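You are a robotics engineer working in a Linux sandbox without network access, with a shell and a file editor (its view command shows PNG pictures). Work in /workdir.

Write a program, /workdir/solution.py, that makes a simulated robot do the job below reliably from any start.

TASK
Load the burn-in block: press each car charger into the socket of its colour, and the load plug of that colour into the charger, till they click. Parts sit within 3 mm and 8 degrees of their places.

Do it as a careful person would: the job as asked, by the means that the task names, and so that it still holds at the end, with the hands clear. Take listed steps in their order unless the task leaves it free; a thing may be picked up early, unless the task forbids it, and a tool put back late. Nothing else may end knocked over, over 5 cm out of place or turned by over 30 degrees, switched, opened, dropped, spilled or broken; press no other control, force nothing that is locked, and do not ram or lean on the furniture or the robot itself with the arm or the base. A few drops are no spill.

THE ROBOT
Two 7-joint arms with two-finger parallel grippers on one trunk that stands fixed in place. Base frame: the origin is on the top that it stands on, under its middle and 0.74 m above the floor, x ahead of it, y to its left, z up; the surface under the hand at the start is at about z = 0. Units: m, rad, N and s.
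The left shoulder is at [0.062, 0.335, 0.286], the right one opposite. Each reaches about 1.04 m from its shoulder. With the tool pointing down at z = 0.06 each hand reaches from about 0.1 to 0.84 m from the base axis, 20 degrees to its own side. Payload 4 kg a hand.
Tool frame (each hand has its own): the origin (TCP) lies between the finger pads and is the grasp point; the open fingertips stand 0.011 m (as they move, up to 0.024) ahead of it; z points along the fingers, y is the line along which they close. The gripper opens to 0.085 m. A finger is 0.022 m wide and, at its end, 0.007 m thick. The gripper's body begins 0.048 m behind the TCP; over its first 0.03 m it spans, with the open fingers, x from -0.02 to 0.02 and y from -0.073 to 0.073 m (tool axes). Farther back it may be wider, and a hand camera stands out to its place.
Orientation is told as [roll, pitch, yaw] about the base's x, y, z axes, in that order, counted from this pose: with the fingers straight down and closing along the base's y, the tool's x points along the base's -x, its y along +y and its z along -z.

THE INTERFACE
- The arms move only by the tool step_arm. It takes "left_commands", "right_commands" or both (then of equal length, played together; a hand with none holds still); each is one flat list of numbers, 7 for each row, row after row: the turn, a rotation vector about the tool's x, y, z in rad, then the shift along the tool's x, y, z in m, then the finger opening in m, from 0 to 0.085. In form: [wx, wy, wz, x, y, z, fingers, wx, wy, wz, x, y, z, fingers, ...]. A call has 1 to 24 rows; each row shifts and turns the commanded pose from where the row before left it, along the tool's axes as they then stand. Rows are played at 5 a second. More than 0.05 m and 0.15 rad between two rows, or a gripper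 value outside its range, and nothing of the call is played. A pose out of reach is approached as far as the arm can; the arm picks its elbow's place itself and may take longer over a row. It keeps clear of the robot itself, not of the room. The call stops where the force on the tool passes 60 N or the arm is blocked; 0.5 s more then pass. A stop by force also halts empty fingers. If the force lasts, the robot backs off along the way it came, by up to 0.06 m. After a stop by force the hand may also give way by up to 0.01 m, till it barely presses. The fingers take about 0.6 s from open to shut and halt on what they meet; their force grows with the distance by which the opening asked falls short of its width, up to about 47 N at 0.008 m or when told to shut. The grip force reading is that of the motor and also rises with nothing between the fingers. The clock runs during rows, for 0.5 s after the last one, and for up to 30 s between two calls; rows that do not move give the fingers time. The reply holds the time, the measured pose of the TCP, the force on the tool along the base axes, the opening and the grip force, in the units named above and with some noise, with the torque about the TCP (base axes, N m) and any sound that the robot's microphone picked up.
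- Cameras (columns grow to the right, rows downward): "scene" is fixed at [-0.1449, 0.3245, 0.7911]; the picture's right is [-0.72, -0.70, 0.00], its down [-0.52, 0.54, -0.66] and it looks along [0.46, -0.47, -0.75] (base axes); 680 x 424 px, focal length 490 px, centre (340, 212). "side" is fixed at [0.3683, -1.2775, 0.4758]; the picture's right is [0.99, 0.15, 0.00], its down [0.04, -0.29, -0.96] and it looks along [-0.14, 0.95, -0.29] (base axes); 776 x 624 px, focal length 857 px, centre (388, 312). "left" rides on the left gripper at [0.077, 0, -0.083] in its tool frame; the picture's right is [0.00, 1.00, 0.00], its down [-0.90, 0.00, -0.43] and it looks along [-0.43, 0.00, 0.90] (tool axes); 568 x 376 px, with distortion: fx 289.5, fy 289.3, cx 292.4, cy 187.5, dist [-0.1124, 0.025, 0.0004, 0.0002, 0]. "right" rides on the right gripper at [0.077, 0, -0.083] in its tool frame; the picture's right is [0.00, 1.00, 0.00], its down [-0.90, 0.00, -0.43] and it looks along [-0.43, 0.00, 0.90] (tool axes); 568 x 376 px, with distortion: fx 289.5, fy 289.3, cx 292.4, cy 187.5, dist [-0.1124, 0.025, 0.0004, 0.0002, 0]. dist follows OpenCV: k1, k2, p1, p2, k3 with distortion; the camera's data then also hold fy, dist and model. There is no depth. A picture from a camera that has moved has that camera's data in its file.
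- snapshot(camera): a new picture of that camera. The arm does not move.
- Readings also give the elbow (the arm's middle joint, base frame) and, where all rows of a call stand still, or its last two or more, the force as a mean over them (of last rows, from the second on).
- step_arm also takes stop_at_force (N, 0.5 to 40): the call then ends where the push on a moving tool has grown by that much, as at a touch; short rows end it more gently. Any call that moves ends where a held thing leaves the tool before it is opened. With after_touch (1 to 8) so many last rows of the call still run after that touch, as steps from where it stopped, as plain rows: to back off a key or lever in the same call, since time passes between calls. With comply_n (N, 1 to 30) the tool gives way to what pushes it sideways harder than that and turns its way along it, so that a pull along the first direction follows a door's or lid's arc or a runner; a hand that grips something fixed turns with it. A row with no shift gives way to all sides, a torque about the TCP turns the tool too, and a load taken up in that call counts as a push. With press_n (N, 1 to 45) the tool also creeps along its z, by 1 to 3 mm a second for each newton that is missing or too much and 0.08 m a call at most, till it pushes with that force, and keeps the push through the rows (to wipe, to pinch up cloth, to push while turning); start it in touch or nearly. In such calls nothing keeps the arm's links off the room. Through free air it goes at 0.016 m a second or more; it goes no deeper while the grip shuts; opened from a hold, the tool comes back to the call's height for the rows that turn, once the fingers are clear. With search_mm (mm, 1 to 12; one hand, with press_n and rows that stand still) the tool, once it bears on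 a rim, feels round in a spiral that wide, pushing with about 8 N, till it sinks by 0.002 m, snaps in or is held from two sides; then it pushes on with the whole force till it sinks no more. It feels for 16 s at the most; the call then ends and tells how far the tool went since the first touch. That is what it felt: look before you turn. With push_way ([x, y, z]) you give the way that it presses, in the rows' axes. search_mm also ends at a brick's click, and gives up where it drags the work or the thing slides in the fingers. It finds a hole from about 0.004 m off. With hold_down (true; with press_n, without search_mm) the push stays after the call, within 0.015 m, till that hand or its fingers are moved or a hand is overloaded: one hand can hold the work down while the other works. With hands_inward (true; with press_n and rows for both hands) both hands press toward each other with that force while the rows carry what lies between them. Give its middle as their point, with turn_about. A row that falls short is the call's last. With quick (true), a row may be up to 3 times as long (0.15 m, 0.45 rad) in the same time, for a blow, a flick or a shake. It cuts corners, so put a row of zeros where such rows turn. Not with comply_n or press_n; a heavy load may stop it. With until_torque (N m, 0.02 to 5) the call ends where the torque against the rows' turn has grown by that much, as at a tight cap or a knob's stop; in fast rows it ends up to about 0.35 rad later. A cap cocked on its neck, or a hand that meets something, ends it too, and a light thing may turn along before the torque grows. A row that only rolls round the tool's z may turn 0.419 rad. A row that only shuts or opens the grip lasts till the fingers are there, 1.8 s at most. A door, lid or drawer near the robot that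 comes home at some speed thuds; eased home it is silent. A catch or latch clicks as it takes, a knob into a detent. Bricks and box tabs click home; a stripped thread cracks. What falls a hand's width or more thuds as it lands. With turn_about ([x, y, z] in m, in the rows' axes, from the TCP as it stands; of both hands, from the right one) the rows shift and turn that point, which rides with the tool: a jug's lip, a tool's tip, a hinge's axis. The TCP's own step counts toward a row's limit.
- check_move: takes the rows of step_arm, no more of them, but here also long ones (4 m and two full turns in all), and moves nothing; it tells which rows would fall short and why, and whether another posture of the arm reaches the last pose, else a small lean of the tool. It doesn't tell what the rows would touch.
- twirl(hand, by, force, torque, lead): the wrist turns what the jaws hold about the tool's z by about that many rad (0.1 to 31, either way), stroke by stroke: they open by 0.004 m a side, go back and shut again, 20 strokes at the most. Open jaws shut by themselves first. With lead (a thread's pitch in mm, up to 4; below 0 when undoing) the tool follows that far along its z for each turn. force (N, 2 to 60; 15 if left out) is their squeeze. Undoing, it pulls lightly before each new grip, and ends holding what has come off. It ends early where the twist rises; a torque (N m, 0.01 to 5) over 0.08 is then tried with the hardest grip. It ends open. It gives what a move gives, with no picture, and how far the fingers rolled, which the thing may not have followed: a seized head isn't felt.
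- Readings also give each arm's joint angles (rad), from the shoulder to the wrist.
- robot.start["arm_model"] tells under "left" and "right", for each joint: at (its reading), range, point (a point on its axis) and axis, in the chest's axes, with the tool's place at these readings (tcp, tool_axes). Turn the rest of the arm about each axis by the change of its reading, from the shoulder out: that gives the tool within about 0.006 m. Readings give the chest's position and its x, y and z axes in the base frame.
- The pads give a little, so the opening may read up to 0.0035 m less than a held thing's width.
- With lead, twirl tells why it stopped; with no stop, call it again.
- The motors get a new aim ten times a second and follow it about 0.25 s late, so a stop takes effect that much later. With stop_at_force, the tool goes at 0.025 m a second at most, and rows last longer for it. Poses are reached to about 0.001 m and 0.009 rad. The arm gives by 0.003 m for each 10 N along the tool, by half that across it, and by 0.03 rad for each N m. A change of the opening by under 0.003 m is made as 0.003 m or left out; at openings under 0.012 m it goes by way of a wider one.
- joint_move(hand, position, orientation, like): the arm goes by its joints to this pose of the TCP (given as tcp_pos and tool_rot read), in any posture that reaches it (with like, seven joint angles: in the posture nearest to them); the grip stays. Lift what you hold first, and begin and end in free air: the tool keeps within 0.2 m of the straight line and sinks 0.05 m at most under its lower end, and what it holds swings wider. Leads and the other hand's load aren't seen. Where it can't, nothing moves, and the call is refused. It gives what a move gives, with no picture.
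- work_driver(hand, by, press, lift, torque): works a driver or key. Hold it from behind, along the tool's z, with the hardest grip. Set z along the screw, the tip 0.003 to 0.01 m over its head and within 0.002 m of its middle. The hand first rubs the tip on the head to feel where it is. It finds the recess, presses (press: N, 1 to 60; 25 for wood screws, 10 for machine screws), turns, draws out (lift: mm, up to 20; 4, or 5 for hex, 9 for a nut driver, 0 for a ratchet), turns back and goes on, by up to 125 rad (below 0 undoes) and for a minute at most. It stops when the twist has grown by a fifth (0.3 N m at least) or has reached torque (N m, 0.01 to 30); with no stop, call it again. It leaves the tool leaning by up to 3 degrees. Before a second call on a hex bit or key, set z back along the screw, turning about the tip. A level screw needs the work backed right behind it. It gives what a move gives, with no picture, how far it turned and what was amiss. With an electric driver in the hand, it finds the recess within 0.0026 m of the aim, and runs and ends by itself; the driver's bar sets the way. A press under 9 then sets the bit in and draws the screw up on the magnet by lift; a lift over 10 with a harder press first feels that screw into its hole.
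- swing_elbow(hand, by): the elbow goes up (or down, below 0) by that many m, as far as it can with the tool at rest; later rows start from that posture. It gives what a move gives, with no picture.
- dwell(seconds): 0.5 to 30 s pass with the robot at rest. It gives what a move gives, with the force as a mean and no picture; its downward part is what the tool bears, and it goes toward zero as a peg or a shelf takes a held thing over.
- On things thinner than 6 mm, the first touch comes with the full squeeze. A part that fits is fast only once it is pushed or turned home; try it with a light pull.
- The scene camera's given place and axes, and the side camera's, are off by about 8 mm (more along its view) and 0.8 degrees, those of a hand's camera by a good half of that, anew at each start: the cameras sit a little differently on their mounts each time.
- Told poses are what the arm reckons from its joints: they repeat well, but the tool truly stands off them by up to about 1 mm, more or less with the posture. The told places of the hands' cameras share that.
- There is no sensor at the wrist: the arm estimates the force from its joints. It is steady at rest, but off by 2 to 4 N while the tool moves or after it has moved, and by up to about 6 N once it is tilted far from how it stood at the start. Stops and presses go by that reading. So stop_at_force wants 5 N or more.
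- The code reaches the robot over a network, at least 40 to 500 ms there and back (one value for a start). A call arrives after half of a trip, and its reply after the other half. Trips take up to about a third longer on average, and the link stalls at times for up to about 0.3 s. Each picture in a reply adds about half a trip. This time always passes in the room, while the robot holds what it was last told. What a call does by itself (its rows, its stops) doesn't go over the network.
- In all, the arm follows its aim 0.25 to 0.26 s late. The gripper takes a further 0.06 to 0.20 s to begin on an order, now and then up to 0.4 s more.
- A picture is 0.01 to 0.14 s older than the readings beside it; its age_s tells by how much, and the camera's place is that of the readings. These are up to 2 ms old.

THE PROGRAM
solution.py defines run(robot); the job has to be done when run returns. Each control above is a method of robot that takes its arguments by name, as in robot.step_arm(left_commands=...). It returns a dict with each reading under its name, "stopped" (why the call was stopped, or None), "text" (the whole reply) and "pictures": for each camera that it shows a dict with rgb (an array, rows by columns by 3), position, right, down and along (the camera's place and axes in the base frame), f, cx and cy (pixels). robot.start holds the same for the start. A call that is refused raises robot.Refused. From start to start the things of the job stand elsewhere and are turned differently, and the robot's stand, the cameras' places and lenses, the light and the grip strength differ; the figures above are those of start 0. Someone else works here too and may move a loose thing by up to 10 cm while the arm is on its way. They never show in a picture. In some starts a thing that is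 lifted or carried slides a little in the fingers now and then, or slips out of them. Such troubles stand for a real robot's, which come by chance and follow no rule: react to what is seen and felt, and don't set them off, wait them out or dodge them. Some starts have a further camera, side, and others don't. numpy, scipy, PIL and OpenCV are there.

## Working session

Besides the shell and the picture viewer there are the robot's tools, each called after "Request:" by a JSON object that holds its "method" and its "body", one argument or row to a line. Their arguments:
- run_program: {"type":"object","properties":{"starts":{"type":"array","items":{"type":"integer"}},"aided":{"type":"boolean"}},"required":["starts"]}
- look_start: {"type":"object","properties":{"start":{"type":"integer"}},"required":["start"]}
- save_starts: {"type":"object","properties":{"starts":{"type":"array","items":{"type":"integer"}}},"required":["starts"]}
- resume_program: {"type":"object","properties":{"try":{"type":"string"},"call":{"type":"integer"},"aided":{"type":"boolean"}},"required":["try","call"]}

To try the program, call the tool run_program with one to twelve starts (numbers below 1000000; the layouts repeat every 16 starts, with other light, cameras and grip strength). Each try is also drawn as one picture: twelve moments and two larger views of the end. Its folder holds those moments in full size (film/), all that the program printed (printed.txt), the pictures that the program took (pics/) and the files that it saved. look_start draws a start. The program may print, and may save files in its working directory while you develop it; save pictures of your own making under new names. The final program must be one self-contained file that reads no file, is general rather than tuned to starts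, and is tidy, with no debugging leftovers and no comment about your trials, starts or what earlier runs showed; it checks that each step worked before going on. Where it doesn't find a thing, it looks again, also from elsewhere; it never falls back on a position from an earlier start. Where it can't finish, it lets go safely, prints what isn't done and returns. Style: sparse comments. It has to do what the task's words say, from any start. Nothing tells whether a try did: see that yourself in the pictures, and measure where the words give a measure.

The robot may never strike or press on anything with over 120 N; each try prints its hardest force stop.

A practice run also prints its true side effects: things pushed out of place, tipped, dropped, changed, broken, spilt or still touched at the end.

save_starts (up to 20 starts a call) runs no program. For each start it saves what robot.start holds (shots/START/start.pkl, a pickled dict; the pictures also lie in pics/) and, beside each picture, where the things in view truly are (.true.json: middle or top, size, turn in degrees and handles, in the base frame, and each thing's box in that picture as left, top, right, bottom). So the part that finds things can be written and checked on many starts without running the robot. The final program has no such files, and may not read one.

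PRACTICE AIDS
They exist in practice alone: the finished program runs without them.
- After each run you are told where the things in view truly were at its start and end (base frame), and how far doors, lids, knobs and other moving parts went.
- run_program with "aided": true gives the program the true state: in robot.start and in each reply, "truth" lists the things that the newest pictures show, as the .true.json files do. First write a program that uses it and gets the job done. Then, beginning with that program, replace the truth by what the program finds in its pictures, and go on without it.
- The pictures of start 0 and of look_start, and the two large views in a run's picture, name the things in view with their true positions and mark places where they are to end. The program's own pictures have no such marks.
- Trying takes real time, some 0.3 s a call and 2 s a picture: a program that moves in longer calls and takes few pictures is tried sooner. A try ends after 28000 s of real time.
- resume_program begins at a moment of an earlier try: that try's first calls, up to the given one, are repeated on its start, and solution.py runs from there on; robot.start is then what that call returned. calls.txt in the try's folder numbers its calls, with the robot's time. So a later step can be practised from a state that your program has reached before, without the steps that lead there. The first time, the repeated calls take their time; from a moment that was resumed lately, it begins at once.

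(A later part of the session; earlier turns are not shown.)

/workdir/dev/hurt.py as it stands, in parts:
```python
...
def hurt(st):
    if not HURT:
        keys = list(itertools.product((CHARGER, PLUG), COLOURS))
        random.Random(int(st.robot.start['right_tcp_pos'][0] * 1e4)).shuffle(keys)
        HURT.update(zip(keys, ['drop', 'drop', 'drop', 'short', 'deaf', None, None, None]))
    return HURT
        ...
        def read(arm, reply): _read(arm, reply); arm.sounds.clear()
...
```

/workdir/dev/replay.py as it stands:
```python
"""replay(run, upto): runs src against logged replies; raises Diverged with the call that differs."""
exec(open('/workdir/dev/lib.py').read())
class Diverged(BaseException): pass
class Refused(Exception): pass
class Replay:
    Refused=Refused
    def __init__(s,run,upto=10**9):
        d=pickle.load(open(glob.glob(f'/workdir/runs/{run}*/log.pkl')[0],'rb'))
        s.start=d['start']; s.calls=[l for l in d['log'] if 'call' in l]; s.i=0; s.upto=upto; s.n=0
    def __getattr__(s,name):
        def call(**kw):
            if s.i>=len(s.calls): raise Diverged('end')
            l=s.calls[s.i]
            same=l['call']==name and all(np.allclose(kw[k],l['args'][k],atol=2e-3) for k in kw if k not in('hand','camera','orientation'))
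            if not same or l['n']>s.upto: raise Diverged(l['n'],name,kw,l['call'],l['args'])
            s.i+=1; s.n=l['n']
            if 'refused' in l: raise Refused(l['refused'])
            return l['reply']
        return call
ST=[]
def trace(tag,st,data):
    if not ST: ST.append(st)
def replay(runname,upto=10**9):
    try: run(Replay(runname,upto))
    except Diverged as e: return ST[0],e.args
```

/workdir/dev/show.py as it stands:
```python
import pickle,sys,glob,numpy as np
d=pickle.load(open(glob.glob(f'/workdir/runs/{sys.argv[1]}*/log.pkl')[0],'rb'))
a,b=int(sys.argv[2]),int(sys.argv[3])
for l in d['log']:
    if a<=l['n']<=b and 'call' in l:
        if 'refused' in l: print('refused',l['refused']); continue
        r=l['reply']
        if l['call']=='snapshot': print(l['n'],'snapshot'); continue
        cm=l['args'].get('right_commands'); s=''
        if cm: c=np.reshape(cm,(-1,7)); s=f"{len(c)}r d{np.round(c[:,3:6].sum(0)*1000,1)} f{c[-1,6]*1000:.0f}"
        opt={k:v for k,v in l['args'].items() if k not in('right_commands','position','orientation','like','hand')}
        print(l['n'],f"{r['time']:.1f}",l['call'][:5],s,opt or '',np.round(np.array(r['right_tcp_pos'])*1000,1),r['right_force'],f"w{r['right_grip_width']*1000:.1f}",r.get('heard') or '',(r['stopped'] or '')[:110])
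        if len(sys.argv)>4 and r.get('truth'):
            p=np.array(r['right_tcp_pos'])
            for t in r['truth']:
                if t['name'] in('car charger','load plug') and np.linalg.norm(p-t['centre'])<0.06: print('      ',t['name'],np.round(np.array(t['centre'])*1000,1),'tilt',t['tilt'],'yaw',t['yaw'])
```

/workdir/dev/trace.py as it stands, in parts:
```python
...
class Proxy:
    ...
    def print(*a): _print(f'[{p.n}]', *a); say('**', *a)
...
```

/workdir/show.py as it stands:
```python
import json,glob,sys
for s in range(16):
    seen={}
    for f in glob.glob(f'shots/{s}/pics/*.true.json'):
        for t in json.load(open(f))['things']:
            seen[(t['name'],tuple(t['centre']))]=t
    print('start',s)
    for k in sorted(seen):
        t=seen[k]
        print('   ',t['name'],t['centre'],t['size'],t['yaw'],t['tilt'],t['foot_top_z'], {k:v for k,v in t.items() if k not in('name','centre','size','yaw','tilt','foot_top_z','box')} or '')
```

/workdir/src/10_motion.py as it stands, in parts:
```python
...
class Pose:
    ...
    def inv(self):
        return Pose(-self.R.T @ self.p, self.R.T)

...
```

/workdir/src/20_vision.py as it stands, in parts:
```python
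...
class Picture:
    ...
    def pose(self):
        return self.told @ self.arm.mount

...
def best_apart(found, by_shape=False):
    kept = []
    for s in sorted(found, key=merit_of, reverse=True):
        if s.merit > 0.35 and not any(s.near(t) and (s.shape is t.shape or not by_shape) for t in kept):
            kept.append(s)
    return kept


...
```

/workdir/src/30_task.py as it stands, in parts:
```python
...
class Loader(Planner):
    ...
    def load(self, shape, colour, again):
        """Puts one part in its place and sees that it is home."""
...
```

Request:
{"method": "run_program", "body": {
  "starts": [0,3,5,10],
  "aided": true
}}

```text
start 0: the program ran to its end; ended at 1214 s after 686 calls; force stops 0; side effects: none; picture: runs/022_start0/film.png
truly, at the start (base frame, m): car charger middle [0.38, -0.156, 0.024], turned 23.0 degrees; load plug middle [0.166, -0.316, 0.018], turned -118.0 degrees; car charger middle [0.088, 0.065, 0.012], turned -26.0 degrees; load plug middle [0.36, -0.262, 0.018], turned 161.0 degrees; car charger middle [0.161, -0.238, 0.024], turned -142.0 degrees; load plug middle [0.27, -0.456, 0.013], turned -26.0 degrees; car charger middle [0.316, 0.16, 0.024], turned -170.0 degrees; load plug middle [0.18, -0.426, 0.018], turned 106.0 degrees; burn-in leaflet middle [0.591, -0.123, 0.133], turned -91.0 degrees; orange-sealed box middle [0.372, 0.333, 0.067], turned -90.0 degrees; burn-in block middle [0.235, -0.13, 0.038], turned -90.0 degrees; blue-sealed box middle [0.314, 0.335, 0.067], turned -90.0 degrees; burn-in pallet middle [0.31, -0.13, 0.019], turned -90.0 degrees; red-sealed box middle [0.256, 0.333, 0.067], turned -90.0 degrees; ribbed foam stand middle [0.285, 0.335, 0.017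], turned -90.0 degrees; green-sealed box middle [0.198, 0.335, 0.067], turned -90.0 degrees
truly, at the end (base frame, m): car charger middle [0.235, -0.039, 0.055], turned -90.0 degrees; load plug middle [0.235, -0.039, 0.098], turned -90.0 degrees; car charger middle [0.235, -0.099, 0.055], turned 89.0 degrees; load plug middle [0.235, -0.1, 0.098], turned 90.0 degrees; car charger middle [0.235, -0.16, 0.055], turned -90.0 degrees; load plug middle [0.235, -0.159, 0.098], turned -90.0 degrees; car charger middle [0.235, -0.22, 0.055], turned 90.0 degrees; load plug middle [0.234, -0.22, 0.098], turned 89.0 degrees; export carton left bottom flap middle [0.2, 0.765, 0.008], turned to 0.0 degrees (shut 90.0, open 0.0); export carton back bottom flap middle [0.196, 0.585, 0.011], turned to 0.0 degrees (shut 90.0, open 0.0); export carton left wall middle [0.31, 0.765, 0.008], turned to 2.0 degrees (shut 90.0, open 0.0); export carton back wall middle [0.31, 0.585, 0.011], turned to 178.0 degrees (shut 90.0, open 0.0); export carton right wall middle [0.31, 0.555, 0.004], turned to 2.0 degrees (shut 90.0, open 0.0); export carton left top flap middle [0.42, 0.765, 0.008], turned to 0.0 degrees (shut 90.0, open 0.0); red tape gun middle [0.319, 0.967, 0.029], turned 5.0 degrees; export carton back top flap middle [0.424, 0.585, 0.011], turned to 0.0 degrees (shut 90.0, open 0.0)
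truly, parts that move: export carton right top flap turns from 90 (shut) to 0 (open) degrees: -0 at the start, -0 to -0 on the way, -0 at the end; export carton back top flap turns from 90 (shut) to 0 (open) degrees: 0 at the start, 0 to 0 on the way, 0 at the end; export carton right wall turns from 90 (shut) to 0 (open) degrees: 2 at the start, 2 to 2 on the way, 2 at the end; export carton back wall turns from 90 (shut) to 0 (open) degrees: 178 at the start, 178 to 178 on the way, 178 at the end; export carton left bottom flap turns from 90 (shut) to 0 (open) degrees: 0 at the start, 0 to 0 on the way, 0 at the end; export carton back bottom flap turns from 90 (shut) to 0 (open) degrees: 0 at the start, 0 to 0 on the way, 0 at the end; export carton left wall turns from 90 (shut) to 0 (open) degrees: 2 at the start, 2 to 2 on the way, 2 at the end; export carton left top flap turns from 90 (shut) to 0 (open) degrees: 0 at the start, 0 to 0 on the way, 0 at the end
[56] HURT deaf red charger
[75] Retrying the red charger: its socket can't be reached from above
[88] HURT deaf red charger
[108] HURT deaf red charger
[255] HURT drop yellow charger
[258] Retrying the yellow charger: it slipped in the fingers
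[300] Retrying the yellow charger: it was not found
[431] HURT short red plug
[435] Retrying the red plug: test
[493] HURT drop white plug
[495] [495] heard thud
[496] Retrying the white plug: it slipped in the fingers
[590] HURT drop yellow plug
[593] Retrying the yellow plug: it slipped in the fingers
[682] end t=1214

start 3: the program ran to its end; ended at 1354 s after 678 calls; force stops 0; side effects: none; picture: runs/022_start3/film.png
truly, at the start (base frame, m): car charger middle [0.331, -0.183, 0.024], turned -120.0 degrees; load plug middle [0.144, -0.464, 0.015], turned -32.0 degrees; car charger middle [0.167, -0.025, 0.024], turned -105.0 degrees; load plug middle [0.303, -0.351, 0.018], turned -21.0 degrees; car charger middle [0.048, -0.128, 0.012], turned 157.0 degrees; load plug middle [0.261, -0.507, 0.018], turned -43.0 degrees; car charger middle [0.354, 0.003, 0.024], turned -66.0 degrees; load plug middle [0.12, -0.226, 0.006], turned 144.0 degrees; burn-in leaflet middle [0.596, -0.211, 0.133], turned -89.0 degrees; orange-sealed box middle [0.372, 0.233, 0.067], turned -90.0 degrees; blue-sealed box middle [0.314, 0.235, 0.067], turned -90.0 degrees; red-sealed box middle [0.256, 0.233, 0.067], turned -90.0 degrees
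truly, at the end (base frame, m): car charger middle [0.235, -0.14, 0.055], turned 89.0 degrees; load plug middle [0.235, -0.14, 0.098], turned -90.0 degrees; car charger middle [0.235, -0.2, 0.055], turned -88.0 degrees; load plug middle [0.235, -0.2, 0.098], turned 91.0 degrees; car charger middle [0.235, -0.26, 0.055], turned 91.0 degrees; load plug middle [0.235, -0.26, 0.098], turned -90.0 degrees; car charger middle [0.235, -0.32, 0.055], turned -91.0 degrees; load plug middle [0.235, -0.319, 0.098], turned -90.0 degrees; export carton back wall middle [0.31, 0.485, 0.011], turned to 178.0 degrees (shut 90.0, open 0.0); export carton right wall middle [0.31, 0.455, 0.004], turned to 2.0 degrees (shut 90.0, open 0.0)
truly, parts that move: export carton back top flap turns from 90 (shut) to 0 (open) degrees: 0 at the start, 0 to 0 on the way, 0 at the end; export carton right top flap turns from 90 (shut) to 0 (open) degrees: -0 at the start, -0 to -0 on the way, -0 at the end; export carton back wall turns from 90 (shut) to 0 (open) degrees: 178 at the start, 178 to 178 on the way, 178 at the end; export carton right wall turns from 90 (shut) to 0 (open) degrees: 2 at the start, 2 to 2 on the way, 2 at the end; export carton back bottom flap turns from 90 (shut) to 0 (open) degrees: 0 at the start, 0 to 0 on the way, 0 at the end; export carton left wall turns from 90 (shut) to 0 (open) degrees: 2 at the start, 2 to 2 on the way, 2 at the end; export carton left top flap turns from 90 (shut) to 0 (open) degrees: 0 at the start, 0 to 0 on the way, 0 at the end; export carton left bottom flap turns from 90 (shut) to 0 (open) degrees: 0 at the start, 0 to 0 on the way, 0 at the end
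[57] HURT short red charger
[61] Retrying the red charger: test
[139] HURT deaf white charger
[163] HURT deaf white charger
[212] HURT drop blue charger
[215] Retrying the blue charger: it slipped in the fingers
[307] Retrying the yellow charger: it did not enter its socket
[455] HURT drop white plug
[457] [457] heard thud
[458] Retrying the white plug: it slipped in the fingers
[567] HURT drop yellow plug
[570] Retrying the yellow plug: it slipped in the fingers
[675] end t=1353

start 5: the program ran to its end; ended at 1782 s after 908 calls; force stops 0; side effects: none; picture: runs/022_start5/film.png
truly, at the start (base frame, m): car charger middle [0.391, -0.176, 0.024], turned 165.0 degrees; load plug middle [0.18, -0.362, 0.011], turned 65.0 degrees; car charger middle [0.159, -0.135, 0.012], turned 153.0 degrees; load plug middle [0.392, -0.273, 0.018], turned 42.0 degrees; car charger middle [0.27, -0.108, 0.024], turned -4.0 degrees; load plug middle [0.323, -0.598, 0.018], turned -22.0 degrees; car charger middle [0.31, -0.062, 0.024], turned 167.0 degrees; load plug middle [0.197, -0.434, 0.017], turned -90.0 degrees; orange-sealed box middle [0.422, 0.133, 0.067], turned -90.0 degrees; blue-sealed box middle [0.364, 0.135, 0.067], turned -90.0 degrees; burn-in block middle [0.285, -0.33, 0.038], turned -90.0 degrees; red-sealed box middle [0.306, 0.133, 0.067], turned -90.0 degrees; burn-in pallet middle [0.36, -0.33, 0.019], turned -90.0 degrees; ribbed foam stand middle [0.335, 0.135, 0.017], turned -90.0 degrees; burn-in leaflet middle [0.641, -0.339, 0.133], turned -88.0 degrees; green-sealed box middle [0.248, 0.135, 0.067], turned -90.0 degrees
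truly, at the end (base frame, m): car charger middle [0.285, -0.24, 0.055], turned 90.0 degrees; load plug middle [0.285, -0.24, 0.098], turned -90.0 degrees; car charger middle [0.285, -0.3, 0.055], turned -90.0 degrees; load plug middle [0.285, -0.3, 0.098], turned 90.0 degrees; car charger middle [0.285, -0.36, 0.055], turned -90.0 degrees; load plug middle [0.285, -0.36, 0.098], turned -90.0 degrees; car charger middle [0.285, -0.42, 0.055], turned -90.0 degrees; load plug middle [0.285, -0.42, 0.098], turned -90.0 degrees; export carton left bottom flap middle [0.25, 0.565, 0.008], turned to 0.0 degrees (shut 90.0, open 0.0); export carton front bottom flap middle [0.246, 0.535, 0.002], turned to 0.0 degrees (shut 90.0, open 0.0); red tape gun middle [0.369, 0.767, 0.029], turned 5.0 degrees; export carton left wall middle [0.36, 0.565, 0.008], turned to 2.0 degrees (shut 90.0, open 0.0); export carton back bottom flap middle [0.246, 0.385, 0.011], turned to 0.0 degrees (shut 90.0, open 0.0)
truly, parts that move: export carton right wall turns from 90 (shut) to 0 (open) degrees: 2 at the start, 2 to 2 on the way, 2 at the end; export carton left wall turns from 90 (shut) to 0 (open) degrees: 2 at the start, 2 to 2 on the way, 2 at the end; export carton left top flap turns from 90 (shut) to 0 (open) degrees: 0 at the start, 0 to 0 on the way, 0 at the end; export carton back wall turns from 90 (shut) to 0 (open) degrees: 178 at the start, 178 to 178 on the way, 178 at the end; export carton back top flap turns from 90 (shut) to 0 (open) degrees: 0 at the start, 0 to 0 on the way, 0 at the end; export carton left bottom flap turns from 90 (shut) to 0 (open) degrees: 0 at the start, 0 to 0 on the way, 0 at the end; export carton front bottom flap turns from 90 (shut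) to 0 (open) degrees: 0 at the start, 0 to 0 on the way, 0 at the end; export carton back bottom flap turns from 90 (shut) to 0 (open) degrees: 0 at the start, 0 to 0 on the way, 0 at the end
[37] HURT drop red charger
[40] Retrying the red charger: it slipped in the fingers
[155] HURT deaf white charger
[178] HURT deaf white charger
[296] HURT drop yellow charger
[299] Retrying the yellow charger: it slipped in the fingers
[320] Retrying the yellow charger: the grip missed
[354] Retrying the yellow charger: it is not in its place
[450] HURT short red plug
[454] Retrying the red plug: test
[570] Retrying the white plug: no grip on it suits
[608] HURT drop white plug
[611] Retrying the white plug: it slipped in the fingers
[676] Retrying the white plug: no grip on it suits
[906] end t=1782

start 10: the program ran to its end; ended at 1496 s after 698 calls; force stops 0; side effects: none; picture: runs/022_start10/film.png
truly, at the start (base frame, m): car charger middle [0.428, -0.058, 0.024], turned 34.0 degrees; load plug middle [0.185, -0.204, 0.006], turned -17.0 degrees; car charger middle [0.269, 0.167, 0.024], turned -115.0 degrees; load plug middle [0.43, -0.323, 0.018], turned 116.0 degrees; car charger middle [0.22, 0.094, 0.024], turned 115.0 degrees; load plug middle [0.384, -0.432, 0.018], turned 159.0 degrees; car charger middle [0.435, 0.171, 0.024], turned -155.0 degrees; load plug middle [0.215, -0.131, 0.018], turned -144.0 degrees; burn-in leaflet middle [0.632, -0.135, 0.133], turned -90.0 degrees; burn-in pallet middle [0.36, -0.13, 0.019], turned -90.0 degrees; orange-sealed box middle [0.422, 0.333, 0.067], turned -90.0 degrees; burn-in block middle [0.285, -0.13, 0.038], turned -90.0 degrees; blue-sealed box middle [0.364, 0.335, 0.067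], turned -90.0 degrees; red-sealed box middle [0.306, 0.333, 0.067], turned -90.0 degrees; green-sealed box middle [0.248, 0.335, 0.067], turned -90.0 degrees; ribbed foam stand middle [0.335, 0.335, 0.017], turned -90.0 degrees
truly, at the end (base frame, m): car charger middle [0.285, -0.04, 0.055], turned -90.0 degrees; load plug middle [0.285, -0.04, 0.098], turned -90.0 degrees; car charger middle [0.285, -0.1, 0.055], turned 90.0 degrees; load plug middle [0.285, -0.1, 0.098], turned -90.0 degrees; car charger middle [0.285, -0.16, 0.055], turned 91.0 degrees; load plug middle [0.286, -0.16, 0.098], turned -89.0 degrees; car charger middle [0.285, -0.22, 0.055], turned 90.0 degrees; load plug middle [0.285, -0.22, 0.098], turned -90.0 degrees; export carton left wall middle [0.36, 0.765, 0.008], turned to 2.0 degrees (shut 90.0, open 0.0); export carton back wall middle [0.36, 0.585, 0.011], turned to 178.0 degrees (shut 90.0, open 0.0); export carton left top flap middle [0.47, 0.765, 0.008], turned to 0.0 degrees (shut 90.0, open 0.0); red tape gun middle [0.368, 0.967, 0.029], turned 5.0 degrees
truly, parts that move: export carton back wall turns from 90 (shut) to 0 (open) degrees: 178 at the start, 178 to 178 on the way, 178 at the end; export carton right wall turns from 90 (shut) to 0 (open) degrees: 2 at the start, 2 to 2 on the way, 2 at the end; export carton back top flap turns from 90 (shut) to 0 (open) degrees: 0 at the start, 0 to 0 on the way, 0 at the end; export carton right top flap turns from 90 (shut) to 0 (open) degrees: -0 at the start, -0 to -0 on the way, -0 at the end; export carton back bottom flap turns from 90 (shut) to 0 (open) degrees: 0 at the start, 0 to 0 on the way, 0 at the end; export carton right bottom flap turns from 90 (shut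) to 0 (open) degrees: -0 at the start, -0 to -0 on the way, -0 at the end; export carton left wall turns from 90 (shut) to 0 (open) degrees: 2 at the start, 2 to 2 on the way, 2 at the end; export carton left top flap turns from 90 (shut) to 0 (open) degrees: 0 at the start, 0 to 0 on the way, 0 at the end
[55] HURT deaf red charger
[81] HURT deaf red charger
[159] HURT drop blue charger
[162] Retrying the blue charger: it slipped in the fingers
[327] HURT drop red plug
[329] [329] heard thud
[330] Retrying the red plug: it slipped in the fingers
[379] HURT drop white plug
[382] Retrying the white plug: it slipped in the fingers
[483] HURT short yellow plug
[487] Retrying the yellow plug: test
[511] Retrying the yellow plug: it is no longer where it was
[535] Retrying the yellow plug: it is no longer where it was
[559] Retrying the yellow plug: it is no longer where it was
[583] Retrying the yellow plug: it is no longer where it was
[607] Retrying the yellow plug: it is no longer where it was
[631] Retrying the yellow plug: it is no longer where it was
[697] end t=1496
```

```bash
cd /workdir; F='grep -v refused'; $F runs/022_start10/trace.txt | awk '/HURT short/{p=1} p' | cut -c1-160 | head -24; echo ...; $F runs/022_start10/trace.txt | tail -22 | cut -c1-160
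```

```text
** HURT short yellow plug
** Retrying the yellow plug: test
[491 t1015] plug m0.11 (0.1,-0.1,-7.9) slot 0.67
[493 t1018] plug m0.10 (0.2,-0.1,-8.0) slot 0.82
[505 t1050] study yellow plug n1 m0.82 free-62 ? (281.1,-188.4,95.3) true load plug(-0.1,-6.6,-2.3) tilt 87
[507 t1054] study yellow plug n2 m0.78 free4 sure (282.7,-195.7,94.5) true load plug(-1.7,0.7,-1.5) tilt 87
[507 t1054] plan right s 3.8 w12+16 lean39v tool-in-part (19.5,0.0,10.8)
[511 t1071] check m0.38 moved 10.6
** Retrying the yellow plug: it is no longer where it was
[515 t1077] plug m0.12 (-0.1,0.0,-20.2) slot 0.71
[517 t1080] plug m0.12 (-0.0,-0.0,-19.8) slot 0.75
[529 t1107] study yellow plug n1 m0.85 free-63 ? (280.9,-188.8,94.9) true load plug(0.1,-6.2,-1.9) tilt 87
[531 t1112] study yellow plug n2 m0.79 free4 sure (282.6,-195.8,94.0) true load plug(-1.6,0.8,-1.0) tilt 87
[531 t1112] plan right s 3.8 w12+16 lean39v tool-in-part (20.4,0.0,11.2)
[535 t1128] check m0.38 moved 11.0
** Retrying the yellow plug: it is no longer where it was
[539 t1135] plug m0.12 (-0.1,0.1,-20.3) slot 0.71
[541 t1138] plug m0.12 (-0.0,-0.1,-19.8) slot 0.75
[553 t1165] study yellow plug n1 m0.82 free-62 ? (281.0,-188.6,95.0) true load plug(-0.0,-6.4,-2.0) tilt 87
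[555 t1170] study yellow plug n2 m0.79 free4 sure (282.7,-195.7,94.1) true load plug(-1.7,0.7,-1.1) tilt 87
[555 t1170] plan right s 3.8 w12+16 lean39v tool-in-part (20.4,-0.0,11.3)
[559 t1186] check m0.37 moved 10.9
** Retrying the yellow plug: it is no longer where it was
[563 t1192] plug m0.12 (-0.2,0.0,-20.7) slot 0.71
...
[611 t1307] plug m0.12 (-0.1,0.0,-20.1) slot 0.71
[613 t1310] plug m0.12 (-0.0,-0.0,-19.8) slot 0.76
[625 t1337] study yellow plug n1 m0.79 free-61 ? (280.8,-188.6,95.6) true load plug(0.2,-6.4,-2.6) tilt 87
[627 t1342] study yellow plug n2 m0.78 free4 sure (282.6,-195.6,94.0) true load plug(-1.6,0.6,-1.0) tilt 87
[627 t1342] plan right s 3.8 w12+16 lean39v tool-in-part (21.2,0.0,11.8)
[631 t1357] check m0.37 moved 10.8
** Retrying the yellow plug: it is no longer where it was
[635 t1364] plug m0.12 (-0.2,0.0,-20.3) slot 0.73
[637 t1367] plug m0.12 (-0.0,-0.0,-20.4) slot 0.76
[649 t1394] study yellow plug n1 m0.80 free24 ? (279.6,-194.6,88.1) true load plug(1.4,-0.4,4.9) tilt 87
[651 t1398] study yellow plug n2 m0.89 free4 sure (281.7,-195.5,91.6) true load plug(-0.7,0.5,1.4) tilt 87
[651 t1398] plan right s 2.8 w12+16 lean7^ tool-in-part (-20.2,-1.9,4.5)
[654 t1405] check m0.88 moved 0.5
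[668 t1432] study yellow plug n1 m0.82 flat ? (409.8,-180.5,22.0) true load plug(0.2,0.5,-0.0) tilt 90
[670 t1435] study yellow plug n2 m0.85 flat sure (409.9,-180.9,22.0) true load plug(0.1,0.9,-0.0) tilt 90
[670 t1435] plan right D 1.1 w12+16 lean45^ tool-in-part (15.9,0.0,18.1)
[673 t1442] check m0.94 moved 0.4
[682 t1464] hover yellow plug w12.0 err (0.1,0.1,0.9) tilt 0 yaw -90.0
[683 t1468] above yellow plug w12.0 err (0.1,-0.6,0.9) tilt 0 yaw -90.0
[689 t1476] pressed True 10.9:1 8.0:3 6.9:11 4.8:13 3.6:18 -0.3:15 side [-0.  2.]
[695 t1486] plug m0.87 (0.3,0.0,-0.8) slot 0.38
** end t=1496
```

```bash
cd /workdir && F='grep -v refused'; $F runs/022_start0/trace.txt | sed -n 1,22p | cut -c1-200; echo ...; $F runs/022_start0/trace.txt | awk '/HURT drop yellow charger/{p=1} p' | cut -c1-160 | head -22; echo; $F runs/022_start5/trace.txt | awk '/HURT short/{p=1} p' | grep -v check | cut -c1-160 | head -48
```

```text
[22 t63] prepared (234.1,-129.4,0.0) 32
[24 t70] study red charger n1 m0.97 flat sure (380.1,-156.5,24.3) true car charger(-0.1,0.5,-0.3) tilt 85
[24 t70] plan right D 1.7 w26+16 lean36^ tool-in-part (-0.0,12.3,26.5)
[27 t89] check m0.97 moved 0.7
[36 t105] hover red charger w25.5 err (-0.4,0.8,-0.6) tilt 0 yaw -19.0
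[37 t105] pivot 0.65 0.65 1
[39 t109] dropped (1.3,-0.8,0.4)
[46 t119] slot 0.93 (0.0,-0.3,100.6) 71.5deg
[56 t134] turned 0.88 1.0deg
** HURT deaf red charger
[69 t147] pressed False 16.1:7 15.5:13 13.9:19 10.8:20 7.8:19 4.7:19 1.3:19 -0.5:20 -0.5:28 -0.9:35 -3.0:37 -5.4:38 -7.6:39 side [-0. -8.]
[75 t155] slot 0.94 (0.0,0.0,83.3) -0.5deg
** Retrying the red charger: its socket can't be reached from above
[78 t157] slot 0.94 (0.0,0.0,83.3) -0.5deg
[88 t171] turned 0.79 1.5deg
** HURT deaf red charger
[98 t181] pressed False -1.8:8 -1.8:15 -1.9:23 -2.0:30 -3.4:35 -5.3:36 -6.8:42 -6.9:49 -6.9:52 -6.9:54 side [-1. -7.]
[104 t188] slot 0.98 (0.3,0.0,86.3) -0.0deg
** HURT deaf red charger
[117 t205] pressed False 1.2:2 -0.0:6 -0.0:11 -0.1:19 -0.1:26 -0.1:34 -0.1:40 -0.1:48 -0.2:52 side [-5. -7.]
[121 t210] slot 0.91 (0.5,0.3,85.7) -0.0deg
[123 t213] study white charger n1 m0.99 flat sure (86.4,65.3,12.3) true car charger(1.6,-0.3,-0.3) tilt 85
...
** HURT drop yellow charger
** Retrying the yellow charger: it slipped in the fingers
[263 t437] slot 0.49 (-0.3,-5.0,73.9) 54.5deg
[265 t441] slot 0.57 (-4.3,1.3,99.5) -50.5deg
[292 t515] study yellow plug n1 m0.94 flat sure (178.6,-425.8,18.0) true load plug(1.4,-0.2,-0.0) tilt 90
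[296 t523] study yellow plug n1 m0.68 free-79 ? (219.8,-218.0,118.4) true car charger(-1.8,-2.0,-25.4) tilt 0
[298 t526] study yellow plug n2 m0.53 free-76 ? (217.0,-220.3,114.5) true car charger(1.0,0.3,-21.5) tilt 0
[300 t530] study yellow plug n3 m0.58 free69 ? (218.7,-218.6,105.1) true car charger(-0.7,-1.4,-12.1) tilt 0
** Retrying the yellow charger: it was not found
[303 t534] slot 0.47 (-0.8,1.3,73.0) 45.0deg
[305 t537] slot 0.55 (0.0,-5.0,106.7) -83.5deg
[325 t596] study yellow charger n1 m0.47 free81 ? (216.0,-220.2,91.1) true car charger(2.0,0.2,1.9) tilt 0
[327 t598] study yellow charger n2 m0.83 free89 sure (217.9,-220.1,92.8) true car charger(0.1,0.1,0.2) tilt 0
[327 t598] plan right D 0.5 w26+16 lean12v tool-in-part (-0.2,-0.2,27.7)
[330 t604] check m0.82 moved 0.7
[337 t614] hover yellow charger w25.5 err (0.6,0.5,-0.0) tilt 1 yaw 5.0
[338 t614] pivot 0.52 0.52 0
[340 t618] dropped (0.7,-0.2,3.3)
[346 t626] slot 0.91 (0.3,0.5,102.6) -83.5deg
[356 t639] turned 0.87 2.5deg
[366 t649] pressed True 17.4:8 15.1:9 14.1:15 13.3:25 12.2:31 11.1:35 8.4:37 0.1:22 -3.1:22 -6.4:20 side [ 0. -6.]
[372 t657] slot 0.91 (0.3,1.5,85.0) -1.0deg

** HURT short red plug
** Retrying the red plug: test
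[458 t880] plug m0.09 (0.0,-0.0,1.5) slot 0.92
[460 t883] plug m0.20 (-0.1,-0.3,-25.2) slot 0.96
[466 t893] study red plug n1 m0.92 free10 ? (258.8,-269.8,66.4) true load plug(0.2,-1.2,-0.4) tilt 90
[468 t896] study red plug n2 m0.88 free-0 sure (258.6,-270.2,66.5) true load plug(0.4,-0.8,-0.5) tilt 90
[468 t896] plan right s 3.0 w20+16 lean12v tool-in-part (-1.9,20.9,-6.7)
[488 t930] study red plug n1 m0.93 flat sure (408.5,-428.3,18.1) true load plug(1.5,-0.7,-0.1) tilt 90
[488 t930] plan right D 1.2 w20+16 lean25v tool-in-part (0.0,21.7,15.3)
[501 t958] hover red plug w20.1 err (0.6,0.2,2.9) tilt 0 yaw -90.0
[502 t961] above red plug w20.1 err (0.3,-0.1,2.8) tilt 0 yaw -90.0
[510 t970] pressed True 11.2:2 7.5:2 5.8:4 5.4:12 4.9:18 4.2:24 -1.2:17 -2.9:21 side [ 2. -1.]
[517 t980] plug m0.75 (-0.2,0.0,-1.1) slot 0.69
[519 t982] study white plug n1 m0.98 flat sure (391.5,-272.2,18.1) true load plug(0.5,-0.8,-0.1) tilt 90
[519 t982] plan right s 2.2 w20+16 lean0v tool-in-part (-0.0,21.0,2.5)
[536 t1021] study white plug n1 m0.90 flat sure (408.7,-279.4,18.1) true load plug(0.3,-0.6,-0.1) tilt 90
[536 t1021] plan right s 2.4 w20+16 lean0v tool-in-part (0.0,19.0,2.5)
[555 t1070] study white plug n1 m0.97 flat sure (406.6,-276.9,18.1) true load plug(1.4,-1.1,-0.1) tilt 90
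[555 t1070] plan right s 2.8 w20+16 lean25v tool-in-part (0.0,22.2,-3.0)
** Retrying the white plug: no grip on it suits
[574 t1118] plug m0.28 (0.0,-0.0,-0.6) slot 0.91
[576 t1120] plug m0.33 (0.9,-0.1,-3.0) slot 0.88
[578 t1123] study white plug n1 m0.98 flat sure (408.5,-279.4,18.1) true load plug(0.5,-0.6,-0.1) tilt 90
[578 t1123] plan right s 2.4 w20+16 lean12^ tool-in-part (0.0,21.0,7.6)
[595 t1164] study white plug n1 m0.81 flat ? (408.7,-279.0,18.1) true load plug(0.3,-1.0,-0.1) tilt 90
[597 t1168] study white plug n2 m0.95 flat sure (408.6,-279.2,18.1) true load plug(0.4,-0.8,-0.1) tilt 90
[597 t1168] plan right D 1.1 w20+16 lean45^ tool-in-part (0.0,19.8,19.8)
[608 t1194] hover white plug w20.1 err (0.4,0.0,1.0) tilt 0 yaw -90.0
** HURT drop white plug
** Retrying the white plug: it slipped in the fingers
[615 t1204] plug m0.00 (0.0,0.0,0.0) slot 0.90
[617 t1206] plug m0.21 (0.3,-0.1,-3.7) slot 0.87
[619 t1210] study white plug n1 m0.46 free-29 ? (321.3,-439.0,72.9) None
[621 t1215] study white plug n2 m0.28 free54 ? (313.9,-436.8,75.8) true car charger(-28.9,16.8,-20.8) tilt 0
[627 t1228] study white plug n1 m0.82 flat sure (128.6,-156.8,6.1) true load plug(1.4,-1.2,-0.1) tilt 90
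[627 t1228] plan right s 2.3 w20+16 lean12v tool-in-part (0.0,20.9,0.8)
[645 t1257] study white plug n1 m0.91 flat sure (406.0,-179.5,18.1) true load plug(1.0,-0.5,-0.1) tilt 90
[645 t1257] plan right s 2.1 w20+16 lean0v tool-in-part (0.0,21.0,2.5)
[662 t1300] study white plug n1 m0.91 flat sure (407.7,-178.2,18.1) true load plug(1.3,-0.8,-0.1) tilt 90
[662 t1300] plan right s 2.5 w20+16 lean0v tool-in-part (-0.0,21.0,2.5)
** Retrying the white plug: no grip on it suits
[680 t1356] study blue plug n1 m0.91 flat ? (321.9,-597.0,18.1) true load plug(1.1,-1.0,-0.1) tilt 90
[682 t1360] study blue plug n2 m0.91 free1 sure (321.8,-597.3,19.3) true load plug(1.2,-0.7,-1.3) tilt 90
[682 t1360] plan right s 2.5 w20+16 lean2v tool-in-part (-0.0,19.0,16.9)
[699 t1388] study blue plug n1 m0.95 flat sure (443.0,-478.6,18.1) true load plug(1.0,-1.4,-0.1) tilt 90
[699 t1388] plan right D 1.2 w20+16 lean36v tool-in-part (0.0,21.0,17.1)
[710 t1412] hover blue plug w20.1 err (0.2,0.2,1.6) tilt 0 yaw -90.0
[711 t1416] above blue plug w20.1 err (0.0,-0.2,1.2) tilt 0 yaw -90.0
```

```bash
cd /workdir && cat > /tmp/r2.py <<'EOF'
exec(open('/workdir/dev/replay.py').read().replace("same=l['call']==name and all(","same=l['call']==name or all(").replace("if not same or","if l['call']!=name or"))
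exec(open('/workdir/dev/hurt.py').read())
st,e=replay(sys.argv[1],int(sys.argv[2])); print(str(e)[:100])
for l in best_apart(st.leads):
    if l.merit>0.5: print(l.colour,l.shape.name,np.round(st.block.inv()(l.pose.p)*1000),np.round(l.pose.R[:,2],2),round(l.merit,2))
print({(k[0].name,k[1]):np.round(st.block.inv()(v.p)*1000) for k,v in st.seated.items()})
EOF
export OMP_NUM_THREADS=1; (python /tmp/r2.py 022_start0 75 > /tmp/o1.txt 2>&1 &); python /tmp/r2.py 022_start5 537 > /tmp/o2.txt 2>&1; cat /tmp/o1.txt /tmp/o2.txt
```

```text
HURT deaf red charger
Retrying the red charger: its socket can't be reached from above
(76, 'step_arm', {'right_commands': [0.0010302348002291998, 0.001000201079463391, 0.0002004164788661
white plug [ 124. -131.   18.] [ 0.32  0.95 -0.01] 0.99
blue charger [ -74. -109.   24.] [-0.18  0.98  0.07] 0.97
white charger [-148.  194.   12.] [0.34 0.94 0.08] 0.92
white plug [-30. 204.  33.] [ 0.03  0.01 -1.  ] 0.75
white plug [36. 96. 66.] [-0.01  1.    0.  ] 0.58
red plug [ -8. 100.  81.] [ 0.   -0.03 -1.  ] 0.58
blue plug [  45. -299.   18.] [-0.39 -0.92 -0.  ] 0.55
blue charger [ -0. -40.  72.] [-0.01  1.    0.07] 0.55
white charger [-5. 28. 90.] [-0.03 -0.05 -1.  ] 0.51
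{('charger', 'red'): array([ 0., 90., 53.])}
HURT drop red charger
Retrying the red charger: it slipped in the fingers
HURT deaf white charger
HURT deaf white charger
HURT drop yellow charger
Retrying the yellow charger: it slipped in the fingers
Retrying the yellow charger: the grip missed
Retrying the yellow charger: it is not in its place
HURT short red plug
Retrying the red plug: test
(538, 'step_arm', {'right_commands': [0.0, 0.0, 0.0, 0.0, 0.0, 0.0, 0.036000000000000004, 0.0, 0.0, 
white plug [125.  50.  18.] [ 0.5  -0.87 -0.  ] 0.9
blue plug [  39. -264.   33.] [ 0.04 -0.02 -1.  ] 0.75
white charger [ 8. 34. 90.] [-0.05 -0.08 -1.  ] 0.67
white plug [  27. -111.   66.] [ 1. -0.  0.] 0.62
white plug [-36. 209.  33.] [ 0.01 -0.01 -1.  ] 0.61
blue plug [  27. -285.   18.] [0.36 0.93 0.  ] 0.52
{('charger', 'red'): array([-0., 90., 55.]), ('charger', 'white'): array([-0., 30., 55.]), ('charger', 'blue'): array([ -0., -30.,  55.]), ('charger', 'yellow'): array([  0., -90.,  55.]), ('plug', 'red'): array([-0., 90., 98.])}
```

```bash
cd /workdir && grep -v refused runs/022_start3/trace.txt | grep -B7 -A12 "did not enter" | cut -c1-170;  grep -v refused runs/022_start5/trace.txt | grep -A22 "HURT drop yellow charger" | cut -c1-170
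```

```text
[289 t568] slot 0.91 (0.0,0.2,82.2) -0.1deg
[291 t572] study yellow charger n1 m0.87 flat sure (354.5,3.3,24.2) true car charger(0.5,-0.3,-0.2) tilt 85
[291 t572] plan right D 1.3 w26+16 lean25^ tool-in-part (-0.0,16.1,24.4)
[294 t579] check m0.94 moved 0.9
[304 t598] hover yellow charger w25.6 err (-4.2,-0.5,0.3) tilt 7 yaw -11.0
[305 t598] pivot 0.64 0.64 9
[307 t604] dropped (0.0,0.2,18.0)
** Retrying the yellow charger: it did not enter its socket
[318 t630] slot 0.43 (-4.5,5.0,108.1) 25.9deg
[321 t635] slot 0.50 (-4.0,-5.0,100.1) -21.1deg
[323 t638] study yellow charger n1 m0.96 flat sure (360.8,-277.6,24.2) true car charger(-0.8,-0.4,-0.2) tilt 85
[323 t638] plan right D 1.2 w26+16 lean25^ tool-in-part (-0.0,14.1,27.9)
[326 t644] check m0.95 moved 0.9
[333 t663] hover yellow charger w25.6 err (0.1,-0.2,0.2) tilt 0 yaw -10.0
[334 t663] pivot 0.69 0.69 -1
[336 t668] dropped (-0.6,0.6,-0.7)
[342 t678] slot 0.92 (0.3,0.7,100.3) 79.9deg
[352 t694] turned 0.79 -0.9deg
[359 t703] pressed True 14.9:9 13.6:15 10.8:17 7.6:18 5.0:18 1.5:16 -0.9:17 side [-4.  0.]
[365 t712] slot 0.96 (0.5,0.5,84.6) 0.4deg
** HURT drop yellow charger
** Retrying the yellow charger: it slipped in the fingers
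[304 t580] slot 0.47 (0.0,0.0,105.2) 0.0deg
[306 t584] slot 0.44 (4.5,-5.0,76.5) -8.5deg
[312 t606] study yellow charger n1 m0.97 flat ? (119.7,-367.1,12.4) true car charger(1.3,-0.9,-0.4) tilt 85
[314 t610] study yellow charger n2 m0.93 flat sure (120.0,-366.7,12.4) true car charger(1.0,-1.3,-0.4) tilt 85
[314 t610] plan right D 1.1 w26+16 lean45^ tool-in-part (0.0,11.3,26.9)
[317 t614] check m0.96 moved 1.0
** Retrying the yellow charger: the grip missed
[325 t626] slot 0.44 (-5.0,-5.0,74.3) 6.5deg
[327 t629] slot 0.45 (-0.7,4.5,108.8) -1.0deg
[330 t634] study yellow charger n1 m0.96 flat ? (119.7,-366.8,12.4) true car charger(1.3,-1.2,-0.4) tilt 85
[332 t638] study yellow charger n2 m0.92 flat sure (120.0,-366.5,12.4) true car charger(1.0,-1.5,-0.4) tilt 85
[332 t638] plan right D 1.3 w26+16 lean36v tool-in-part (0.0,13.1,27.1)
[335 t650] check m0.96 moved 0.5
[343 t669] hover yellow charger w26.1 err (-10.6,-0.0,4.5) tilt 35 yaw 85.0
[344 t669] pivot 0.36 0.41 46
[346 t674] dropped (-0.7,-0.3,10.4)
[352 t682] slot 0.11 (0.5,-5.0,93.8) -30.0deg
[354 t685] slot 0.40 (2.7,-1.2,118.8) -88.0deg
** Retrying the yellow charger: it is not in its place
[357 t688] slot 0.40 (2.7,-1.2,118.8) -88.5deg
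[359 t691] slot 0.36 (3.0,5.0,106.8) -88.5deg
```

```bash
cd /workdir && grep -h "\] dropped" runs/0{18,19,20,21,22}*/trace.txt | sed 's/.*,\(.*\))/\1/' | sort -n | tail -22 | tr '\n' ' '; python dev/show.py 022_start5 314 322 t | cut -c1-230; grep -h -B1 "\] pivot" runs/0{20,21,22}*/trace.txt | grep -v '^--' | paste - - | awk '{for(i=1;i<=NF;i++) if($i=="tilt" && $(i+1)>3) print}' | cut -c1-170
```

```text
3.2 3.3 3.3 3.4 3.4 3.5 3.5 3.6 3.6 3.8 3.8 3.8 4.3 4.3 4.4 4.4 4.7 5.0 6.5 10.4 11.9 18.0 314 snapshot
315 612.7 joint   [ 125.3 -391.5   95.8] [-0.1, 0.8, 1.2] w84.9  
316 614.4 step_ 3r d[0. 0. 0.] f42  [ 125.3 -391.7   95.7] [0.4, 0.2, 1.6] w42.0  
317 snapshot
318 616.8 step_ 4r d[-31.2   0.5  32.4] f42 {'stop_at_force': 15} [ 125.  -391.2   66.1] [1.5, 0.6, 1.4] w42.0  
       car charger [ 121. -368.   12.] tilt 85 yaw -169.0
319 617.9 step_ 5r d[-17.7   0.   17.7] f42 {'stop_at_force': 10} [ 125.3 -391.5   62. ] [1.4, 0.4, 0.4] w42.0  
       car charger [ 121. -368.   12.] tilt 85 yaw -169.0
320 618.9 step_ 5r d[ 49.5  -0.1 -49.5] f42  [ 125.3 -391.6   63.1] [1.0, 1.1, 0.7] w42.0  
       car charger [ 121. -368.   12.] tilt 85 yaw -169.0
321 620.0 step_ 2r d[-23.6  -0.2  22.9] f42  [ 125.5 -391.8   30.3] [1.1, 0.8, 0.2] w42.0  
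       car charger [ 121. -368.   12.] tilt 85 yaw -169.0
322 621.0 step_ 5r d[ 49.5  -0.2 -49.5] f42  [ 125.3 -391.6   35.9] [0.9, 0.0, 0.4] w42.0  
       car charger [ 121. -368.   12.] tilt 85 yaw -169.0
[124 t280] hover white charger w25.9 err (-0.1,-0.8,1.1) tilt 4 yaw 108.0	[125 t280] pivot 0.45 0.45 12
[36 t98] hover red charger w25.5 err (-1.8,0.9,-3.2) tilt 4 yaw -41.0	[37 t98] pivot 0.66 0.68 9
[157 t300] hover blue charger w25.5 err (-1.4,0.6,-3.3) tilt 4 yaw 10.0	[158 t300] pivot 0.73 0.73 6
[145 t282] hover white charger w25.5 err (-2.7,0.4,-3.7) tilt 5 yaw -55.0	[146 t282] pivot 0.25 0.41 28
[304 t598] hover yellow charger w25.6 err (-4.2,-0.5,0.3) tilt 7 yaw -11.0	[305 t598] pivot 0.64 0.64 9
[343 t669] hover yellow charger w26.1 err (-10.6,-0.0,4.5) tilt 35 yaw 85.0	[344 t669] pivot 0.36 0.41 46
```

```bash
cd /workdir && python - <<'EOF'
import pickle,numpy as np
d=pickle.load(open('runs/022_start5/log.pkl','rb'))
for l in d['log']:
    if l.get('call') and 315<=l['n']<=324 and 'reply' in l:
        r=l['reply']
        if 'right_tcp_pos' in r: print(l['n'],l['call'],r['right_tcp_pos'],r['right_tool_rot'],r['right_joint angles'],r['right_elbow'],'|',r['text'][:330].split('time')[0])
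print(d['start']['arm_model']['right']['range'])
EOF
```

```text
315 joint_move [0.1253, -0.3915, 0.0958] [-0.003, 0.786, -1.368] [-1.539, 0.7, -0.469, 2.342, 0.094, 0.929, 2.738] [0.0621, -0.5988, 0.6098] | 
316 step_arm [0.1253, -0.3917, 0.0957] [-0.005, 0.787, -1.372] [-1.539, 0.7, -0.468, 2.342, 0.094, 0.929, 2.738] [0.0621, -0.5988, 0.6098] | 
318 step_arm [0.125, -0.3912, 0.0661] [-0.003, 0.787, -1.37] [-1.511, 0.796, -0.429, 2.347, 0.136, 0.831, 2.717] [0.0721, -0.6291, 0.582] | 
319 step_arm [0.1253, -0.3915, 0.062] [-0.003, 0.787, -1.37] [-1.508, 0.808, -0.424, 2.347, 0.141, 0.817, 2.714] [0.0731, -0.6319, 0.5782] | 
320 step_arm [0.1253, -0.3916, 0.0631] [-0.004, 0.786, -1.37] [-1.51, 0.803, -0.426, 2.347, 0.14, 0.82, 2.716] [0.0719, -0.6311, 0.5799] | 
321 step_arm [0.1255, -0.3918, 0.0303] [-0.005, 0.789, -1.372] [-1.482, 0.909, -0.384, 2.339, 0.185, 0.726, 2.697] [0.0839, -0.6599, 0.5459] | 
322 step_arm [0.1253, -0.3916, 0.0359] [-0.003, 0.785, -1.37] [-1.487, 0.89, -0.393, 2.344, 0.18, 0.74, 2.697] [0.0812, -0.6548, 0.5519] | 
323 joint_move [0.2526, -0.4894, 0.1183] [-0.398, 0.747, -1.566] [-0.845, 0.773, 0.003, 1.766, -0.124, 1.424, 2.653] [0.2511, -0.5529, 0.5871] | 
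324 step_arm [0.2522, -0.4894, 0.118] [-0.398, 0.749, -1.567] [-0.846, 0.775, 0.003, 1.768, -0.124, 1.424, 2.655] [0.251, -0.5542, 0.587] | 
[[-3.05433, 3.05433], [-2.19911, 2.19911], [-3.05433, 3.05433], [0.03491, 2.53073], [-3.05433, 3.05433], [-2.04204, 2.04204], [-3.05433, 3.05433]]
```

```bash
cd /workdir && python - <<'EOF'
import pickle,numpy as np,glob
d=pickle.load(open('runs/022_start5/log.pkl','rb'))
for l in d['log']:
    if l.get('call') and l['n'] in (318,320) and 'reply' in l:
        r=l['reply']; print(l['n'],[k for k in r],r['stopped']); print(r['text'][:1500])
import collections
keys=collections.Counter(); q4=[]
for f in glob.glob('runs/0[12][0-9]_*/log.pkl'):
    d=pickle.load(open(f,'rb'))
    if not isinstance(d,dict): continue
    for l in d['log']:
        r=l.get('reply')
        if r and 'right_tcp_pos' in r:
            for k in r: keys[k]+=1
            q4.append((r['right_joint angles'][3],l['call'],f[5:16],l['n']))
print(keys)
for c in ('step_arm','joint_move'): print(sorted([q for q in q4 if q[1]==c])[-14:])
EOF
```

```text
318 ['stopped', 'text', 'time', 'left_tcp_pos', 'left_tool_rot', 'left_force', 'left_torque', 'left_grip_width', 'left_grip_force', 'left_joint angles', 'left_elbow', 'right_tcp_pos', 'right_tool_rot', 'right_force', 'right_torque', 'right_grip_width', 'right_grip_force', 'right_joint angles', 'right_elbow', 'right hand out of reach, approached as far as the arm can', "right joints allow a turn about the tool's z of", 'chest position', 'chest axes', 'truth', 'pictures'] None
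time: 616.8
left_tcp_pos: [0.1203, 0.7197, 0.2699]
left_tool_rot: [-0.002, 0.0, 0.499]
left_force: [0.5, 0.2, -0.8]
left_torque: [-0.08, 0.0, 0.0]
left_grip_width: 0.0852
left_grip_force: 0.0
left_joint angles: [-1.358, 0.244, 0.08, 1.7, -0.023, 1.199, -2.197]
left_elbow: [0.0761, 0.431, 0.6941]
right_tcp_pos: [0.125, -0.3912, 0.0661]
right_tool_rot: [-0.003, 0.787, -1.37]
right_force: [1.5, 0.6, 1.4]
right_torque: [-0.23, 0.27, 0.47]
right_grip_width: 0.042
right_grip_force: 0.1
right_joint angles: [-1.511, 0.796, -0.429, 2.347, 0.136, 0.831, 2.717]
right_elbow: [0.0721, -0.6291, 0.582]
right hand out of reach, approached as far as the arm can: row 3 (row 3: the arm would meet the robot's body; short by 0.004 m and 0.0 rad)
right joints allow a turn about the tool's z of: [0.0, -1.571]
chest position: [0.0, 0.0001, 0.2859]
chest axes: [[1.0, 0.0, 0.0], [0.0, 1.0, 0.0], [0.0, 0.0, 1.0]]
320 ['stopped', 'text', 'time', 'left_tcp_pos', 'left_tool_rot', 'left_force', 'left_torque', 'left_grip_width', 'left_grip_force', 'left_joint angles', 'left_elbow', 'right_tcp_pos', 'right_tool_rot', 'right_force', 'right_torque', 'right_grip_width', 'right_grip_force', 'right_joint angles', 'right_elbow', 'right hand out of reach, approached as far as the arm can', "right joints allow a turn about the tool's z of", 'chest position', 'chest axes', 'truth', 'pictures'] None
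time: 618.9
left_tcp_pos: [0.1203, 0.7197, 0.27]
left_tool_rot: [-0.002, 0.0, 0.499]
left_force: [0.4, 0.3, -0.8]
left_torque: [-0.1, -0.01, 0.02]
left_grip_width: 0.0852
left_grip_force: 0.1
left_joint angles: [-1.358, 0.243, 0.08, 1.7, -0.023, 1.199, -2.197]
left_elbow: [0.0761, 0.431, 0.6941]
right_tcp_pos: [0.1253, -0.3916, 0.0631]
right_tool_rot: [-0.004, 0.786, -1.37]
right_force: [1.0, 1.1, 0.7]
right_torque: [-0.23, 0.22, 0.36]
right_grip_width: 0.042
right_grip_force: 0.0
right_joint angles: [-1.51, 0.803, -0.426, 2.347, 0.14, 0.82, 2.716]
right_elbow: [0.0719, -0.6311, 0.5799]
right hand out of reach, approached as far as the arm can: row 1 (row 1: the arm would meet the robot's body; short by 0.013 m and 0.0 rad)
right joints allow a turn about the tool's z of: [0.0, -1.571]
chest position: [0.0, 0.0001, 0.2859]
chest axes: [[1.0, 0.0, 0.0], [0.0, 1.0, 0.0], [0.0, 0.0, 1.0]]
Counter({'stopped': 14858, 'text': 14858, 'time': 14858, 'left_tcp_pos': 14858, 'left_tool_rot': 14858, 'left_force': 14858, 'left_torque': 14858, 'left_grip_width': 14858, 'left_grip_force': 14858, 'left_joint angles': 14858, 'left_elbow': 14858, 'right_tcp_pos': 14858, 'right_tool_rot': 14858, 'right_force': 14858, 'right_torque': 14858, 'right_grip_width': 14858, 'right_grip_force': 14858, 'right_joint angles': 14858, 'right_elbow': 14858, 'chest position': 14858, 'chest axes': 14858, 'truth': 14858, 'pictures': 14858, "right joints allow a turn about the tool's z of": 10343, 'left_mean force': 2823, 'right_mean force': 2823, 'heard': 294, "left joints allow a turn about the tool's z of": 84, 'stopped in row 8 (right hand)': 43, 'stopped in row 5 (right hand)': 17, 'stopped in row 6 (right hand)': 10, 'stopped in row 9 (right hand)': 9, 'stopped (right hand)': 5, 'right hand out of reach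, approached as far as the arm can': 4, 'stopped in row 7 (right hand)': 4, 'stopped in row 2 (right hand)': 2, 'stopped in row 3 (right hand)': 1, 'stopped in row 4 (right hand)': 1})
[(2.501, 'step_arm', '022_start0/', 175), (2.501, 'step_arm', '022_start0/', 176), (2.501, 'step_arm', '022_start3/', 185), (2.501, 'step_arm', '022_start5/', 167), (2.501, 'step_arm', '022_start5/', 168), (2.501, 'step_arm', '022_start5/', 169), (2.501, 'step_arm', '022_start5/', 170), (2.501, 'step_arm', '022_start5/', 762), (2.501, 'step_arm', '022_start5/', 763), (2.503, 'step_arm', '019_start9/', 243), (2.503, 'step_arm', '020_start19', 343), (2.505, 'step_arm', '019_start9/', 240), (2.508, 'step_arm', '021_start21', 384), (2.508, 'step_arm', '021_start21', 385)]
[(2.492, 'joint_move', '019_start9/', 139), (2.492, 'joint_move', '022_start0/', 629), (2.492, 'joint_move', '022_start5/', 739), (2.494, 'joint_move', '019_start9/', 74), (2.494, 'joint_move', '020_start14', 308), (2.496, 'joint_move', '019_start9/', 231), (2.496, 'joint_move', '020_start13', 380), (2.496, 'joint_move', '020_start14', 92), (2.498, 'joint_move', '021_start23', 583), (2.499, 'joint_move', '020_start15', 456), (2.499, 'joint_move', '022_start0/', 633), (2.501, 'joint_move', '018_start1/', 499), (2.501, 'joint_move', '022_start10', 406), (2.505, 'joint_move', '021_start24', 224)]
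```

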